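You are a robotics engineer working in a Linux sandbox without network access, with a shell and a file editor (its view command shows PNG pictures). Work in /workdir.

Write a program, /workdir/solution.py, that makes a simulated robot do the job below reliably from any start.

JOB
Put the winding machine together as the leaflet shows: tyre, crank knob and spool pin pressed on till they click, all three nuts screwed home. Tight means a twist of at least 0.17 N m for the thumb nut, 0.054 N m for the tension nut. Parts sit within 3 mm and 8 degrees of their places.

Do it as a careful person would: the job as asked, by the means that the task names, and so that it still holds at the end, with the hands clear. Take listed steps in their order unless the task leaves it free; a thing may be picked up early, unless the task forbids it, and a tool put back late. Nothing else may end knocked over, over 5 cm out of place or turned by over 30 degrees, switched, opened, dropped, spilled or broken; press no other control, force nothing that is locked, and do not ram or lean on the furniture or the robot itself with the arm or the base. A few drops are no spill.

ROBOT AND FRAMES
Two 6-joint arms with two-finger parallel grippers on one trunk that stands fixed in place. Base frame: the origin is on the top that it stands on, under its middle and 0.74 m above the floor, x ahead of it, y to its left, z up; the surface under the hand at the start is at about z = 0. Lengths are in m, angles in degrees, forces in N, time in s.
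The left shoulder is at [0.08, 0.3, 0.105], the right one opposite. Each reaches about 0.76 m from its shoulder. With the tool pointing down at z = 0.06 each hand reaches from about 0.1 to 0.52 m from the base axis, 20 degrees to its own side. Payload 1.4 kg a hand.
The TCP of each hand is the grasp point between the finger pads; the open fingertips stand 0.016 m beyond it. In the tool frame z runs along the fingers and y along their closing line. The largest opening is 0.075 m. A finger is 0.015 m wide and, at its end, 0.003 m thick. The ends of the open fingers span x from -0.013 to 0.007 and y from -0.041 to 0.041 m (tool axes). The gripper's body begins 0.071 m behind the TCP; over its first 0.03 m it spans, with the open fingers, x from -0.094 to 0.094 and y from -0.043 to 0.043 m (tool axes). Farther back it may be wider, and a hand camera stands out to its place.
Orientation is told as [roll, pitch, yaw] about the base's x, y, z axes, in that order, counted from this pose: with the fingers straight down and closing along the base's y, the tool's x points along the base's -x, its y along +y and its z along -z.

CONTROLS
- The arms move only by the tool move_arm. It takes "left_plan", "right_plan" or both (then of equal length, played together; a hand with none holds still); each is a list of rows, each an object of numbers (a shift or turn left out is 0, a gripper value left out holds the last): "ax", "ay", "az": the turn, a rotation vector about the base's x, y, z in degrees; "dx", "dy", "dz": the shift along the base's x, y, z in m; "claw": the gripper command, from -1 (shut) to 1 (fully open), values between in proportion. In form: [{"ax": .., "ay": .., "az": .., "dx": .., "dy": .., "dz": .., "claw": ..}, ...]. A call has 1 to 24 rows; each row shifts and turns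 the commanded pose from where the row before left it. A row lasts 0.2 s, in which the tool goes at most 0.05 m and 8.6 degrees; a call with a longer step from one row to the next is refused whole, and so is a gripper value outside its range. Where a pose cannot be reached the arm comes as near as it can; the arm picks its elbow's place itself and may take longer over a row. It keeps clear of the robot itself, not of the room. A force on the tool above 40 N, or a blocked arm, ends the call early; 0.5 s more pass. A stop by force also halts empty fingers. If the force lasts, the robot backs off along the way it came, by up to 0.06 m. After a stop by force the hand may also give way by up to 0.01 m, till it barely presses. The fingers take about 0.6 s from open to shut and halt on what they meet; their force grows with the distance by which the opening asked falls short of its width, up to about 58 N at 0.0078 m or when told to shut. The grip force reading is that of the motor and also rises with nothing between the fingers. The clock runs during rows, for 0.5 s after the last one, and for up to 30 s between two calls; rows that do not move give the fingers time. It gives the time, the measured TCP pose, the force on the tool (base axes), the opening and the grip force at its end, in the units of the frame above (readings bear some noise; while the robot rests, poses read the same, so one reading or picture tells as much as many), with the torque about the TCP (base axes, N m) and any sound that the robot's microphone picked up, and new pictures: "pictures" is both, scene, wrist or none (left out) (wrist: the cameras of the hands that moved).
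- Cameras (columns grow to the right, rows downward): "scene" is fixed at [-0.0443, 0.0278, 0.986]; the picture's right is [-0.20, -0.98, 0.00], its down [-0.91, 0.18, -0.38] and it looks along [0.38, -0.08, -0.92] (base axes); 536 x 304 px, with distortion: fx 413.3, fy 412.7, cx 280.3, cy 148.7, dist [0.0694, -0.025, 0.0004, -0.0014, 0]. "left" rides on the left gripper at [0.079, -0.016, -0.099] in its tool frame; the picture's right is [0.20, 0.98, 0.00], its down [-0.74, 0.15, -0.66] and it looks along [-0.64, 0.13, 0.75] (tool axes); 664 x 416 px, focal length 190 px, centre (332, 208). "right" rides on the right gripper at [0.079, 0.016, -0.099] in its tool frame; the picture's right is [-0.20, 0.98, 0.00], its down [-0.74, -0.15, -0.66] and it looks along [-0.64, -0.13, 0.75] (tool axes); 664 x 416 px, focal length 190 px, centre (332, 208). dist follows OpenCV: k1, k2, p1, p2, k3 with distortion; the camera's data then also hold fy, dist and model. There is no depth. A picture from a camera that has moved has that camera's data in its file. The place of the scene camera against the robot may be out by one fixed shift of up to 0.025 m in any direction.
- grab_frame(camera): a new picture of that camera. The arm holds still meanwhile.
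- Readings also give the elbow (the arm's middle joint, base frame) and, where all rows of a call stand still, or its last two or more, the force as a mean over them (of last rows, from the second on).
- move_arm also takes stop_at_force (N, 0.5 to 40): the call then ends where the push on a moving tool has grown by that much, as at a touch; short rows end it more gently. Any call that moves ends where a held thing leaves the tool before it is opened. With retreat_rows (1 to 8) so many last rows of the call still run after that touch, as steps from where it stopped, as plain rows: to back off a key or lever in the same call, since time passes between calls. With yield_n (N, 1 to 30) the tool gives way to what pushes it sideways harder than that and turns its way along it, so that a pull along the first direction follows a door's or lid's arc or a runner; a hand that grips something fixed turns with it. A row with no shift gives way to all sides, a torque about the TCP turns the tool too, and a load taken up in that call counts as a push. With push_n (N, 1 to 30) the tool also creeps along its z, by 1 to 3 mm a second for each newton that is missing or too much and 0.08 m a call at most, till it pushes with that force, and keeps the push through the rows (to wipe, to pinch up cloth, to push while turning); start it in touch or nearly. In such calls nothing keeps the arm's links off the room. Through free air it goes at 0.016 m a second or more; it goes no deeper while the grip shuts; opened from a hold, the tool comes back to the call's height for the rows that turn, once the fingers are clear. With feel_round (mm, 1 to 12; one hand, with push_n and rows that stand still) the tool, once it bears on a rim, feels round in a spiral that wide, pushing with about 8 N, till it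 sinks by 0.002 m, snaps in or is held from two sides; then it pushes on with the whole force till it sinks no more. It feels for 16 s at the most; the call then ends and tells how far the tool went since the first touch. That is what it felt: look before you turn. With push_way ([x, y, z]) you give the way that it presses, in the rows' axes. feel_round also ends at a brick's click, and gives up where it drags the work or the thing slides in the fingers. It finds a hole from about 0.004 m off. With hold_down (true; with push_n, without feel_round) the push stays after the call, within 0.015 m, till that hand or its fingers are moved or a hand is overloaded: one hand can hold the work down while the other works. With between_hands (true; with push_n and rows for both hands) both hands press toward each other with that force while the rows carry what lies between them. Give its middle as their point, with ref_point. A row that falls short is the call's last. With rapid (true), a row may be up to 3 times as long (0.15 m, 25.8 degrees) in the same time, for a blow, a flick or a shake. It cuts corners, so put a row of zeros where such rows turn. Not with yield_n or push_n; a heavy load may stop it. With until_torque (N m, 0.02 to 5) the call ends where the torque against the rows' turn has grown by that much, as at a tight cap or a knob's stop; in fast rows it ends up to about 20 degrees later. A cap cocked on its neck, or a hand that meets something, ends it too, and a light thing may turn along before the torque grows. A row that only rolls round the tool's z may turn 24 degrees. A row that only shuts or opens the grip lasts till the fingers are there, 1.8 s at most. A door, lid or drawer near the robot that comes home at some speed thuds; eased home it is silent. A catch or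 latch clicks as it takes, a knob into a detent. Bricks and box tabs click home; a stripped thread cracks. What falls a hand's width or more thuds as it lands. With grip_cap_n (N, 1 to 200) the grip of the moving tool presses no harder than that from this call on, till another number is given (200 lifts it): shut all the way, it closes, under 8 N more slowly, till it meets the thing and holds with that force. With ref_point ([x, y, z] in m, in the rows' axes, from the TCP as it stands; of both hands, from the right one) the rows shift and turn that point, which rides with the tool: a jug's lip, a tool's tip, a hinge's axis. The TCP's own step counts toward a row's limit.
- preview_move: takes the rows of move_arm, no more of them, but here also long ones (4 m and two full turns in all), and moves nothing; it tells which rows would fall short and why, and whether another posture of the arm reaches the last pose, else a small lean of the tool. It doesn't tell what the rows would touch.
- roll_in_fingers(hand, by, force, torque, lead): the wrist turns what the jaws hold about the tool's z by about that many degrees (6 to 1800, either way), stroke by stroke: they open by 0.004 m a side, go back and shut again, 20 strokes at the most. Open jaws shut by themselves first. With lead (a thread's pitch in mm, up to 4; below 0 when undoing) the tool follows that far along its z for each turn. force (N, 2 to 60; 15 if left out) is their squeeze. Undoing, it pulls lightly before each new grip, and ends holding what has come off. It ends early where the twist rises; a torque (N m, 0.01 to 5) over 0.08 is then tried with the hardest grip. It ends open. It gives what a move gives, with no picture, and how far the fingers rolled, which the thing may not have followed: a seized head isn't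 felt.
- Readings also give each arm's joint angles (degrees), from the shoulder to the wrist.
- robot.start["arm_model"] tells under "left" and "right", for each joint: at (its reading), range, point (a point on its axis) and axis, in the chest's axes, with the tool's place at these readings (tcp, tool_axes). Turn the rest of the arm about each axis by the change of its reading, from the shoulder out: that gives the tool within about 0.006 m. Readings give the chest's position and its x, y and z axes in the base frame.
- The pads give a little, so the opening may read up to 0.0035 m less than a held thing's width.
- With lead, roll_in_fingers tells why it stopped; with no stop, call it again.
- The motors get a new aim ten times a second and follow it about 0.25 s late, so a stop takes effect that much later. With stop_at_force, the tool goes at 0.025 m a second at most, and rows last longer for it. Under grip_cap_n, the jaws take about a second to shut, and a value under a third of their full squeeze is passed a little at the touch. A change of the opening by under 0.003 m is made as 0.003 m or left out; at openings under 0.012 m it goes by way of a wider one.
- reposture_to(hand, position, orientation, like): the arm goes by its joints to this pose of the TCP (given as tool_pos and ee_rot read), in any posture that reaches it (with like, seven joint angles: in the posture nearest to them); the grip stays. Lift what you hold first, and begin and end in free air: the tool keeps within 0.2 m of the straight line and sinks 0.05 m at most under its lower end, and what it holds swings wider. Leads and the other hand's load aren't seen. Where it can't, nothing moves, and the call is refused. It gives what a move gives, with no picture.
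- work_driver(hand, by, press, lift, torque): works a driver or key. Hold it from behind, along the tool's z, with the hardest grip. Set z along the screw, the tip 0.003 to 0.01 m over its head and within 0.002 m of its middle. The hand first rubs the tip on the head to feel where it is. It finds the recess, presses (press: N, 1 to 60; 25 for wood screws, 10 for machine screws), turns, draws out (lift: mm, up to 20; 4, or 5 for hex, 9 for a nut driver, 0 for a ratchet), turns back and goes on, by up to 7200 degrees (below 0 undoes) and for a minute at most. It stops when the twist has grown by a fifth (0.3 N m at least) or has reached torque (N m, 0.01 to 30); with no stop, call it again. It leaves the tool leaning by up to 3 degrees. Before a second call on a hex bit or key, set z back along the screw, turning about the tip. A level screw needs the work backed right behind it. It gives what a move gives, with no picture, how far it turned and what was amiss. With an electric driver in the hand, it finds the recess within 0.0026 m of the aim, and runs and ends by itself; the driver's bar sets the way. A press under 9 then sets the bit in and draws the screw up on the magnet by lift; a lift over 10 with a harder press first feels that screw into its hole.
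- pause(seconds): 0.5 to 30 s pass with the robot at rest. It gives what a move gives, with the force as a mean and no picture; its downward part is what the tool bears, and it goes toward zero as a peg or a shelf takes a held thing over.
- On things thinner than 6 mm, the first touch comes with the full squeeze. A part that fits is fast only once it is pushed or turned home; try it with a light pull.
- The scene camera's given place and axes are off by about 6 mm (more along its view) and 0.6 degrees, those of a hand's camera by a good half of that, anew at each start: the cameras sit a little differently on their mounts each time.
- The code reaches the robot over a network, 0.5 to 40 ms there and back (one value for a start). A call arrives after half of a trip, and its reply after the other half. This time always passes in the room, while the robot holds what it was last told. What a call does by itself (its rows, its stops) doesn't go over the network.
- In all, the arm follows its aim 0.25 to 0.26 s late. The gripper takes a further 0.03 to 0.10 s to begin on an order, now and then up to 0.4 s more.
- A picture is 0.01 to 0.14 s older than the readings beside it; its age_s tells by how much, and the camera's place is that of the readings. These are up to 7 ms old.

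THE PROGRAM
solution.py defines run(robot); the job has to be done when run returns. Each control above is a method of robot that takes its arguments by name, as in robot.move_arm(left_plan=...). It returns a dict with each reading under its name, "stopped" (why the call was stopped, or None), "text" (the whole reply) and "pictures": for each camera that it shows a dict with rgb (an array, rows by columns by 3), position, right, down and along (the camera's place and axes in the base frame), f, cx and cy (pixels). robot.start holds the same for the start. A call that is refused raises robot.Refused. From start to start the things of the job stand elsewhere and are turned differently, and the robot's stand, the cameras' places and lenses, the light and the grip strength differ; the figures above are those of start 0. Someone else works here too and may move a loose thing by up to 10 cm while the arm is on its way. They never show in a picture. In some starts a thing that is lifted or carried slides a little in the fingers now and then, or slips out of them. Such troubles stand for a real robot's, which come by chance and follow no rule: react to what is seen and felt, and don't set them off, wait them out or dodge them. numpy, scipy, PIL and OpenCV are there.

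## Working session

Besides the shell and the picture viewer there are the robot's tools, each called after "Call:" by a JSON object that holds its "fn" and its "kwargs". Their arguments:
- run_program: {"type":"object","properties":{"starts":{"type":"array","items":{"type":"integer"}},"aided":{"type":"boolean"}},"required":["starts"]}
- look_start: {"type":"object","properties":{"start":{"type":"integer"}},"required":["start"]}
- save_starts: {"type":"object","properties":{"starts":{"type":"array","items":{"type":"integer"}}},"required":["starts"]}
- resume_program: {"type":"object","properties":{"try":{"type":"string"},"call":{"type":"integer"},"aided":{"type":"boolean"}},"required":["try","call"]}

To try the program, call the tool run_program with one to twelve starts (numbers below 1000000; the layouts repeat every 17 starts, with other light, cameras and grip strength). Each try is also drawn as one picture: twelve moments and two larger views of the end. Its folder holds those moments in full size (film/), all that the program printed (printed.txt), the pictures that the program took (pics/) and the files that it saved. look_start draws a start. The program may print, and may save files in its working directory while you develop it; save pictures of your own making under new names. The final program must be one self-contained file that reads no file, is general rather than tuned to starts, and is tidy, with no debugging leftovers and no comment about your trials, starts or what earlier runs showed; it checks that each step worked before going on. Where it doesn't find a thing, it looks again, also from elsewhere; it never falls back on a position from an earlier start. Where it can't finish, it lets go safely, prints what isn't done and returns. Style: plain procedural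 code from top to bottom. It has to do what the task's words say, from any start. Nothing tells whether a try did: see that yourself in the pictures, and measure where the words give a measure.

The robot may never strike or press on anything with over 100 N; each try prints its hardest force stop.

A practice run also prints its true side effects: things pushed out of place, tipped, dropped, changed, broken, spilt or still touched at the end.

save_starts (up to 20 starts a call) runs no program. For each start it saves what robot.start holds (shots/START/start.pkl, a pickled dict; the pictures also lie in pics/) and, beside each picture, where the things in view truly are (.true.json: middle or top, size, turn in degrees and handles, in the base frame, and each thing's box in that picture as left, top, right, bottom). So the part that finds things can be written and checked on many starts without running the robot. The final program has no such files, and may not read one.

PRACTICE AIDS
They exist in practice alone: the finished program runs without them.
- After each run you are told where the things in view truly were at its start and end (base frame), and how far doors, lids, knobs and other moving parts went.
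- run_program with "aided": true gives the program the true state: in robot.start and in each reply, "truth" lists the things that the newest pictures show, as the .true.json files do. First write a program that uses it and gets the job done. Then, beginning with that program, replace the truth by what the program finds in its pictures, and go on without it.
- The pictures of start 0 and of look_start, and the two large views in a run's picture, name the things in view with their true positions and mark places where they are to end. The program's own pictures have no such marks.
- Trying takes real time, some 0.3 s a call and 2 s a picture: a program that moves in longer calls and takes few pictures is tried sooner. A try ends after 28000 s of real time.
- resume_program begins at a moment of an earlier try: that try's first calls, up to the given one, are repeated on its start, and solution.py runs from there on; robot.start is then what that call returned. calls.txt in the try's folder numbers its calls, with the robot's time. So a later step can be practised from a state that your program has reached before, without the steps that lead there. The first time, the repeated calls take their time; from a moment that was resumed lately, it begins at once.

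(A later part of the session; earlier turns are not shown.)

```bash
cd /workdir; wc -l src/*.py; ls; ls runs | tail -30
```

```text
   162 src/p1_geo.py
    78 src/p2_shapes.py
   149 src/p3_see.py
   189 src/p4_arm.py
   205 src/p5_move.py
   109 src/p6_base.py
   234 src/p7_find.py
   195 src/p8_plan.py
   373 src/p9_handle.py
   277 src/pa_job.py
  1971 total
dev
pics
runs
shots
solution.py
src
start0
tmp
015_start14
015_start15
015_start16
016_start0
016_start5
017_start0
017_start5
017_start7
018_start5
019_start0
020_start0
020_start11
020_start16
020_start5
020_start7
020_start9
021_start0
022_start0
023_start0
023_start1
023_start13
023_start14
023_start16
023_start2
023_start3
023_start4
023_start5
023_start7
023_start8
023_start9
```

```bash
cd /workdir; cat src/p9*.py
```

```text
TIME_LIMIT = 2000
NUDGES = [(0, 0), (0, 0), (-1.3, 0), (1.3, 0), (0, 1.5), (0, -1.5), (-2.7, 0), (2.7, 0), (0, 3), (0, -3)]
WIGGLE = [dict(dx=x * MM, dy=y * MM) for x, y in ((2, 0), (-2, 2), (-2, -2), (2, -2), (2, 2), (-2, 2), (-2, -2), (2, -2), (0, 2))] + still(3)


def go(arm, T, **options):
    """Goes to a pose, on the way above all that stands on the table."""
    hang = 0
    for tool in (tool_now(arm), T):
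        load = [(BODIES[thing['name']], tool @ thing['held']) for thing in [arm['load']] if thing]
        hang = max(hang, tool[2, 3] - outline_points([(HAND, tool)] + finger_frames(tool, 0.04) + load)[:, 2].min())
    return travel(arm, T, outline_points(solids())[:, 2].max() + 12 * MM + hang, **options)


def use(arm):
    """Takes the other arm out of this one's way."""
    other = other_arm(arm)
    if np.linalg.norm(tool_now(other)[:3, 3] - parking(other)[:3, 3]) > 0.02:
        go(other, parking(other))


def parking(arm):
    return pointing(polar(arm, 20, 0.22, 0.16), 20 * arm['side'])


def facing(arm):
    """The yaw toward which the hand's camera looks."""
    return yaw_of(tool_now(arm) @ frame(R=DOWN))


def two_views(arm, place):
    """Shots of a place from two sides."""
    radius, bearing = radius_from(arm, place), bearing_from(arm, place)
    points = outline_points(solids())
    spot = polar(arm, arm['side'] * bearing, np.interp(radius, (0.18, 0.4, 0.46, 0.7), (0.18, 0.4, 0.42, 0.66)), 0)
    spot[2] = max(55 * MM, points[np.linalg.norm((points - spot)[:, :2], axis=1) < 0.075, 2].max(initial=0) + 12 * MM) + TIP * MM
    first, lean = np.copysign(np.interp(radius, (0.15, 0.17, 0.46, 0.52), (70, 45, 45, 25)), -wrist_roll(arm)), np.interp(radius, (0.42, 0.58), (0, 40))
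    views = [frame(spot, turn(Z, bearing) @ turn(Y, -lean) @ turn(Z, aside) @ DOWN) for aside in (first, -first)]
    go(arm, views[0], width=0.06)
    shots = [look(arm)]
    glide(arm, views[1:])
    return shots + [look(arm)]


def rivals(option, thing):
    """The other things that are thought to lie at an option's place."""
    return [other for other in placed(thing) if np.linalg.norm((option['place'] - place_of(other['name'], other['pose']))[:2]) < 11 * MM]


def ranked(options, thing, shots):
    """The options, the best first: not where another thing shows better, and less so where a grasp has found nothing."""
    kept = []
    for option in options:
        near = nearest_shots(shots, option['place'], 2)
        if not any(other['fitted'] or other['name'] == thing['name'] or examine(near, other['name'], other['pose'])[0] > option['merit']
                   for other in rivals(option, thing)):
            failures = sum(np.linalg.norm(option['place'] - place) < 10 * MM for place in thing['empty'])
            kept.append(dict(option, merit=option['merit'] * 0.75 ** failures))
    return sorted(kept, key=lambda option: -option['merit'])


def refresh(shots, thing):
    """Refits the tray and the loose things next to a thing."""
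    place, soft = place_of(thing['name'], thing['pose']), softened(shots)
    for k, (body, T) in enumerate(cell['trays']):
        if by_rim((body, T), place):
            T = search([(shot, body, np.eye(4), shot['hand']) for shot in soft], [T], grid(8, 8, 0, 1))[0]
            views = [(shot, body, np.eye(4), shot['hand']) for shot in shots]
            cell['trays'][k] = body, settle(views, T, spread_of((1.5, 1.5, 0), (0, 0, 0.5)), (1.5, 1))[0]
    for other in placed(thing):
        if not other['fitted'] and np.linalg.norm(place_of(other['name'], other['pose']) - place) < 0.06:
            T, merit = search([(shot, BODIES[other['name']], np.eye(4), shot['hand']) for shot in soft], [other['pose']], grid(8, 8, 0, 1))
            other['pose'] = T if merit > 0.15 else other['pose']


def close_look(arm, thing, rough, least):
    """Looks for a thing round a rough pose and notes where it lies. Gives the shots, or None if it isn't there."""
    name = thing['name']
    place = place_of(name, rough)
    shots = two_views(arm, place)
    views = [(shot, BODIES[name], np.eye(4), shot['hand']) for shot in softened(shots)]
    merit, T = examine(shots, name, search(views, [rough], grid(12, 12, 2, 2))[0])
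    options = [dict(merit=merit, pose=T, place=place_of(name, T))]
    if merit < 0.6 or tilt_of(T) > 1:
        options += sightings_of(shots, tiles_round(shots, place, (0, 0)), name, FALLEN_TILTS if thing['fell'] else USUAL_TILTS.get(name), 2)
    options = ranked(options, thing, shots)
    print('LOOK', name, [(round(float(o['merit']), 2), (o['place'] * 1e3).round(1), round(tilt_of(o['pose']))) for o in options[:2]], check(name))  #D
    if not options or options[0]['merit'] < least:
        return None
    for other in rivals(options[0], thing):
        other['pose'] = None
    thing['pose'] = options[0]['pose']
    refresh(shots, thing)
    return shots


def seek(arm, thing, shots, tilts):
    """The likeliest poses of a thing on an arm's side of the table, each at another place."""
    name, roughs = thing['name'], []
    options = ranked(sightings_of(shots, tiles_round(shots, np.r_[0.28, 0.22 * arm['side'], 0], (240, 300)), name, tilts, 8), thing, shots)
    print('SEEK', name, tilts, [(round(float(o['merit']), 2), (o['place'] * 1e3).round()) for o in options[:4]], check(name))  #D
    for option in options:
        fresh = all(np.linalg.norm(option['place'] - place_of(name, rough)) > 25 * MM for rough in roughs)
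        roughs += [option['pose']] * int(fresh and option['merit'] > max(0.15, 0.6 * options[0]['merit']))
    return roughs[:3]


def other_arm(arm):
    return next(other for other in cell['arms'].values() if other is not arm)


def locate(thing, helper):
    """Finds a thing where it was last seen, else on its side of the table, else on the other.

    Gives the arm that is to take it (its own, unless that is too far off or needs a helper) and that arm's shots; or None."""
    own, other = thing['arm'], other_arm(thing['arm'])
    usual = FALLEN_TILTS if thing['fell'] else USUAL_TILTS.get(thing['name'])
    for viewer, tilts, least in ((None, None, 0.22), (own, usual, 0.27), (other, usual, 0.3), (own, FALLEN_TILTS, 0.2)):
        roughs = [] if thing['pose'] is None else [thing['pose']]
        if cell['time'] > TIME_LIMIT:
            break
        if viewer is not None:
            thing.update(pose=None, fell=tilts == FALLEN_TILTS)
            use(viewer)
            roughs = seek(viewer, thing, survey(viewer), tilts)
        for rough in roughs:
            near, far = (radius_from(arm, place_of(thing['name'], rough)) for arm in (own, other))
            arm = other if near > max(0.5, far) or helper and near < 0.14 and far < 0.66 else own
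            use(arm)
            shots = close_look(arm, thing, rough, least)
            if shots:
                return arm, shots
    return None


def watch_load(arm, shot, shift):
    """Refits how the load sits in the fingers, given how far (mm) it may have shifted; False if it is gone."""
    thing, axes = arm['load'], shot['tool'][:3, :3]
    T, turned = shot['tool'] @ thing['held'], np.kron(np.eye(2), axes)
    views = [(shot, BODIES[thing['name']], np.eye(4), shot['hand'])]
    shifts = np.vstack([grid(4, 0.5, 0, 0.5), grid(0, 0.5, 6, 0.5)] if shift[2] > shift[0] else [grid(4, 1, 0, 0.5)]) @ axes.T
    guess, merit = search(views, [T], shifts)
    if merit < 0.45:
        pads = carry(shot['tool'], 10 * MM * Z)
        tipped, better = search(views, [nudged(T, np.r_[0, 0, 0, np.radians(angle) * axes[:, 1]], pads) for angle in range(-40, 41, 4)], shifts)
        if better > 1.25 * merit:
            T, guess, merit = tipped, tipped, better
    spread = turned @ spread_of(shift, (0.7, 2, 2 if thing['name'] in KEYED else 0.01)) @ turned.T
    T, _, found = settle(views, T, spread, (1.5, 1, 1, 1), guess)
    if found > 0.33:
        thing['held'] = inv(shot['tool']) @ T
    print('  HELD merit %.2f found %.2f' % (merit, found), (inv(shot['tool']) @ T)[:3, 3] * 1e3, 'axis', np.degrees((inv(shot['tool']) @ T)[:2, 2]))  #D
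    return holding(arm)


def holding(arm):
    """Whether the fingers still hold their load; if not, it is to be looked for below them."""
    thing = arm['load']
    if thing and abs(arm['width'] - thing['width']) > 2.5 * MM + 0.1 * thing['width']:
        print('LOST', thing['name'], arm['width'], check(thing['name']))  #D
        thing.update(pose=frame(tool_now(arm)[:3, 3] * [1, 1, 0]), fell=True)
        arm['load'] = None
    return arm['load'] is not None


def pick(arm, thing, way, shots):
    """Takes a thing in the planned way and lifts it; False if that fails."""
    name, (width, _, _, squeeze) = thing['name'], GRIPS[way['grip']]
    body, grip, hover = BODIES[name], inv(way['pose']) @ way['tool'], way['hover']
    go(arm, raised(way['tool'], hover), width=max(way['opening'] + 10 * MM, 0.045))
    shots = shots + [look(arm)]
    views = [(shot, body, np.eye(4), shot['hand']) for shot in shots]
    loose = 0.01 if tilt_of(way['pose']) < 1 else 3
    pose = settle(views, way['pose'], spread_of(1.5, (loose, loose, 3 if name in KEYED else loose)), (2, 1.5, 1), wobble=spread_of(0.4, 0.15))[0]
    pose = max([pose, search(views[-1:], [pose], grid(5, 5, 0, 0.7))[0]], key=lambda T: likeness(shots[-1:], name, T) * (1.2 if T is pose else 1))
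    pose = settle(views[-1:], pose, spread_of((1.5, 1.5, 0.2), 0.01), (1.5, 1))[0]
    merit = likeness(shots[-1:], name, pose)
    print('PICK', name, 'merit %.2f' % merit, (pose - way['pose'])[:3, 3] * 1e3, {k: round(float(v) * (1e3 if k in ('rise', 'opening') else 1), 1) for k, v in way.items() if k not in ('tool', 'pose', 'grip', 'point')}, 'yaw', round(yaw_of(way['tool'] @ frame(R=DOWN))))  #D
    if merit < 0.12:
        thing['empty'].append(place_of(name, pose))
        return False
    tool = pose @ grip
    glide(arm, [raised(tool, hover - 6)], width=way['opening'])
    glide(arm, [raised(tool, 4)], 0.012)
    arrive(arm, tool, tries=3)
    miss = twist_between(tool, tool_now(arm))[:3] / MM
    print('  miss', miss)  #D
    if np.linalg.norm(miss) < 4:
        set_jaws(arm, 0, grip_cap_n=squeeze)
    if abs(arm['width'] - width * MM) > 2 * MM + 0.06 * width * MM:
        thing['empty'] += [place_of(name, pose)] * int(arm['width'] < width * MM)
        set_jaws(arm, way['opening'])
        ease_off(arm)
        go_up(arm, 25)
        return False
    held = inv(tool_now(arm)) @ pose
    held[1:3, 3] -= carry(held, way['point'])[1], GRIP_CREEP * MM
    if name in ON_STANDS and outline_points([(body, pose)])[:, 2].min() > 9.5 * MM:
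        cell['stands'].append((body, raised(pose, -6 * (name == 'bar'))))
    thing.update(pose=None, held=held, width=arm['width'], empty=[], shunned=[])
    arm['load'] = thing
    go_up(arm, 22)
    return holding(arm) and watch_load(arm, look(arm), (2, 0.5, 0.5))


def let_go(arm, gap):
    """Takes the push off the load and opens the fingers by a gap (mm)."""
    thing = arm['load']
    thing['pose'], arm['load'] = tool_now(arm) @ thing['held'], None
    ease_off(arm)
    set_jaws(arm, arm['width'] + gap * MM)


def set_down(arm):
    """Sets the load down on a free spot."""
    thing = arm['load']
    pose, tool = plan_rest(arm, thing) or (None, None)
    print('REST', None if pose is None else (pose[:3, 3] * 1e3, tilt_of(pose), tool[2, :3]))  #D
    if pose is None:
        spot = free_spots(arm, thing['arm'])[0]
        tool = pointing(spot + 45 * MM * Z, bearing_from(arm, spot))
    go(arm, raised(tool, 20))
    if holding(arm):
        glide(arm, [raised(tool, 5)], 0.012)
        push(arm, 3, still(18 if pose is None else 7))
        thing['fell'] = pose is None
        let_go(arm, 14)
        go_up(arm, 35)


def fetch(thing, seat):
    """Gets a thing upright into a hand, standing it up or turning it first if need be. Gives the arm, or None."""
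    for _ in range(9):
        arm, shots = locate(thing, len(thing['shunned']) % 2) or (None, None)
        if arm is None:
            return None
        way = plan_grasp(arm, thing, seat)
        if way is None or not pick(arm, thing, way, shots):
            print('NOT PICKED', thing['name'], way is None)  #D
            thing['shunned'].append(way['tool'] if way else np.eye(4))
        elif way['direct'] and abs(thing['held'][0, 2]) < 0.12 and arm is thing['arm']:
            return arm
        else:
            set_down(arm)
    return None


def base_in(shot, screens=()):
    """The base's pose as a shot shows it; None if it isn't about where it was."""
    base, screens = cell['places'][-1], shot['hand'] + list(screens) + fitted_bodies()
    views, green = [(shot, BASE, np.eye(4), screens)], [(green_only(shot), DECK_TOP, np.eye(4), screens)]
    spread = spread_of((4, 4, 3), (0.7, 0.7, 1.5))
    guesses = [base, search([(softened([shot])[0], BASE, np.eye(4), screens)], [base], grid(6, 6, 6, 1.5))[0],
               settle(green, base, spread, (10, 6, 4, 3, 2))[0]]
    pose, _, found = max((settle(views, base, spread, (2, 1.5, 1, 1), guess) for guess in guesses), key=lambda fit: fit[2])
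    if found < 0.45:
        spread = spread_of((10, 10, 3), (0.7, 0.7, 5))
        rough = settle(green, base, spread, (20, 14, 10, 6, 3, 2))[0]
        pose, _, found = max((pose, None, found), settle(views, base, spread, guess=rough), key=lambda fit: fit[2])
    print('  base found %.2f' % found, twist_between(base, pose) * [1e3, 1e3, 1e3, 57, 57, 57])  #D
    if found < 0.33:
        return None
    if np.linalg.norm(twist_between(base, pose) * [1, 1, 0, 0, 0, 0.1]) > 3 * MM:
        move_base(pose)
    return pose


def follow_crank(shot, base, knob):
    """Moves the knob's seat to where a shot shows the crank's pin."""
    crank = next(thing for thing in placed() if thing['name'] == 'crank')
    T = base @ inv(cell['places'][-1]) @ crank['pose']
    views = [(shot, BODIES['crank'], np.eye(4), shot['hand'] + [(BODIES['knob'], shot['tool'] @ knob['held'])])]
    T, merit = search(views, [T @ frame(R=turn(Z, yaw)) for yaw in range(-30, 31, 2)], grid(0.6, 0.6, 1.2))
    T, _, found = settle(views, T, spread_of((0.4, 0.4, 0.6), (1, 1, 2)), (1.5, 1, 1))
    print('  crank merit %.2f found %.2f yaw %.1f' % (merit, found, yaw_of(inv(base) @ T)), carry(inv(base) @ T, np.r_[CRANK_THROW, 0, 19] * MM) * 1e3, check('crank', True))  #D
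    if found > 0.25:
        crank['pose'] = cell['places'][-1] @ inv(base) @ T
        knob['seat'][:2, 3] = carry(inv(base) @ T, np.r_[CRANK_THROW, 0, 19] * MM)[:2]


def height_over(arm, seat):
    """How far (mm) the load's foot is above a seat."""
    return ((tool_now(arm) @ arm['load']['held'])[2, 3] - seat[2, 3]) / MM


def press_held(arm, seat):
    """Presses the load home, harder till it clicks."""
    clicks = cell['clicks']
    for force in (22, 30):
        if holding(arm) and cell['clicks'] == clicks:
            push(arm, force, still(12))
            print('  PRESS', force, height_over(arm, seat), cell['clicks'] - clicks)  #D


def work_down(arm, seat, entry, low):
    """Pushes the load down from over its post's top (mm over the seat) to below a height, wiggling or pressing it where it sticks."""
    push(arm, 5, still((entry - low) / 2.2 + 8))
    if holding(arm) and arm['load']['name'] in PRESS_FITS:
        press_held(arm, seat)
    elif holding(arm) and low < height_over(arm, seat) < entry - 3.5:
        print('  wiggle at', height_over(arm, seat))  #D
        push(arm, 6, WIGGLE)
    return holding(arm) and height_over(arm, seat) < low


def lower_on(arm, entry, low):
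    """Brings the load over its seat, and down its post from one height over that seat (mm) to below another.

    Gives the seat as last seen, or None."""
    thing, yaw = arm['load'], None
    name = thing['name']

    def aim():
        return seat @ inv(thing['held']) if name in KEYED else tool_for(seat, thing['held'], yaw)

    for attempt, nudge in enumerate(NUDGES):
        if yaw is None:
            seat = cell['places'][-1] @ thing['seat']
            yaw = 0 if name in KEYED else plan_yaw(arm, thing, seat, entry + 3)
            if yaw is None:
                return None
            go(arm, raised(aim(), entry + 11))
        if not holding(arm):
            return None
        arrive(arm, raised(aim(), entry + 4), 2.5 * MM, 2)
        shot = look(arm)
        if not watch_load(arm, shot, (1.5, 0.4, 0.7) if attempt else (0.7, 0.4, 1.5)) or abs(thing['held'][0, 2]) > 0.15:
            return None
        base = base_in(shot, [(BODIES[name], shot['tool'] @ thing['held'])])
        if base is None:
            yaw = None
            if not find_base(arm):
                return None
            continue
        if name == 'knob':
            follow_crank(shot, base, thing)
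        seat = frame((base @ thing['seat'])[:3, 3], turn(Z, yaw_of(base @ thing['seat'])))
        goal = aim() @ frame(np.r_[nudge, 0] * MM)
        arrive(arm, raised(goal, entry + 3), 0.8 * MM, 5)
        print('TRY', name, nudge, 'start', twist_between(raised(goal, entry + 3), tool_now(arm)) * [1e3, 1e3, 1e3, 57, 57, 57])  #D
        down = work_down(arm, seat, entry, low)
        if not holding(arm):
            return None
        print('  pushed to %.1f (want < %.1f of %.1f)' % (height_over(arm, seat), low, entry), twist_between(goal, tool_now(arm)) * [1e3, 1e3, 1e3, 57, 57, 57])  #D
        if down and height_over(arm, seat) > (2 if name in TWISTS else -7):
            return seat
        height = height_over(arm, seat)
        if abs(height - entry) < 4 and name not in KEYED + PRESS_FITS:
            # The load stands on its post, which tells how far along the camera's line of sight it really is.
            sight = thing['held'][:3, 3] - camera_on_tool(arm)[:3, 3]
            thing['held'][:3, 3] += 0.7 * sight / sight[2] * (height - entry + 0.3) * MM
        ease_off(arm)
        go_up(arm, entry + 7 - height)
    return None


def height_seen(arm, thing):
    """Looks how far (mm) above its seat a thing sits on the base, and notes its pose; None if it isn't there."""
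    body, thing['pose'] = BODIES[thing['name']], cell['places'][-1] @ thing['seat']
    for attempt in range(3):
        if attempt:
            go(arm, pointing(thing['pose'][:3, 3] * [1, 1, 0] + 0.115 * Z, bearing_from(arm, thing['pose'][:3, 3]) + 100 * attempt - 150), width=0.06)
        shot = look(arm)
        base = base_in(shot, [(body, cell['places'][-1] @ thing['seat'])])
        if base is not None:
            seat = base @ thing['seat']
            poses = [seat @ frame(R=turn(Z, yaw)) for yaw in (range(-16, 17, 2) if thing['name'] == 'crank' else [0])]
            T, merit = search([(shot, body, np.eye(4), shot['hand'] + fitted_bodies())], poses, grid(0.8, 0.8, 9, 0.4) + 6 * MM * Z)
            print('SEEN', thing['name'], 'merit %.2f' % merit, (T - seat)[:3, 3] * 1e3, check(thing['name'], True))  #D
            if merit > 0.2:
                thing['pose'] = cell['places'][-1] @ inv(base) @ T
                return (T - seat)[2, 3] / MM
    return None
```

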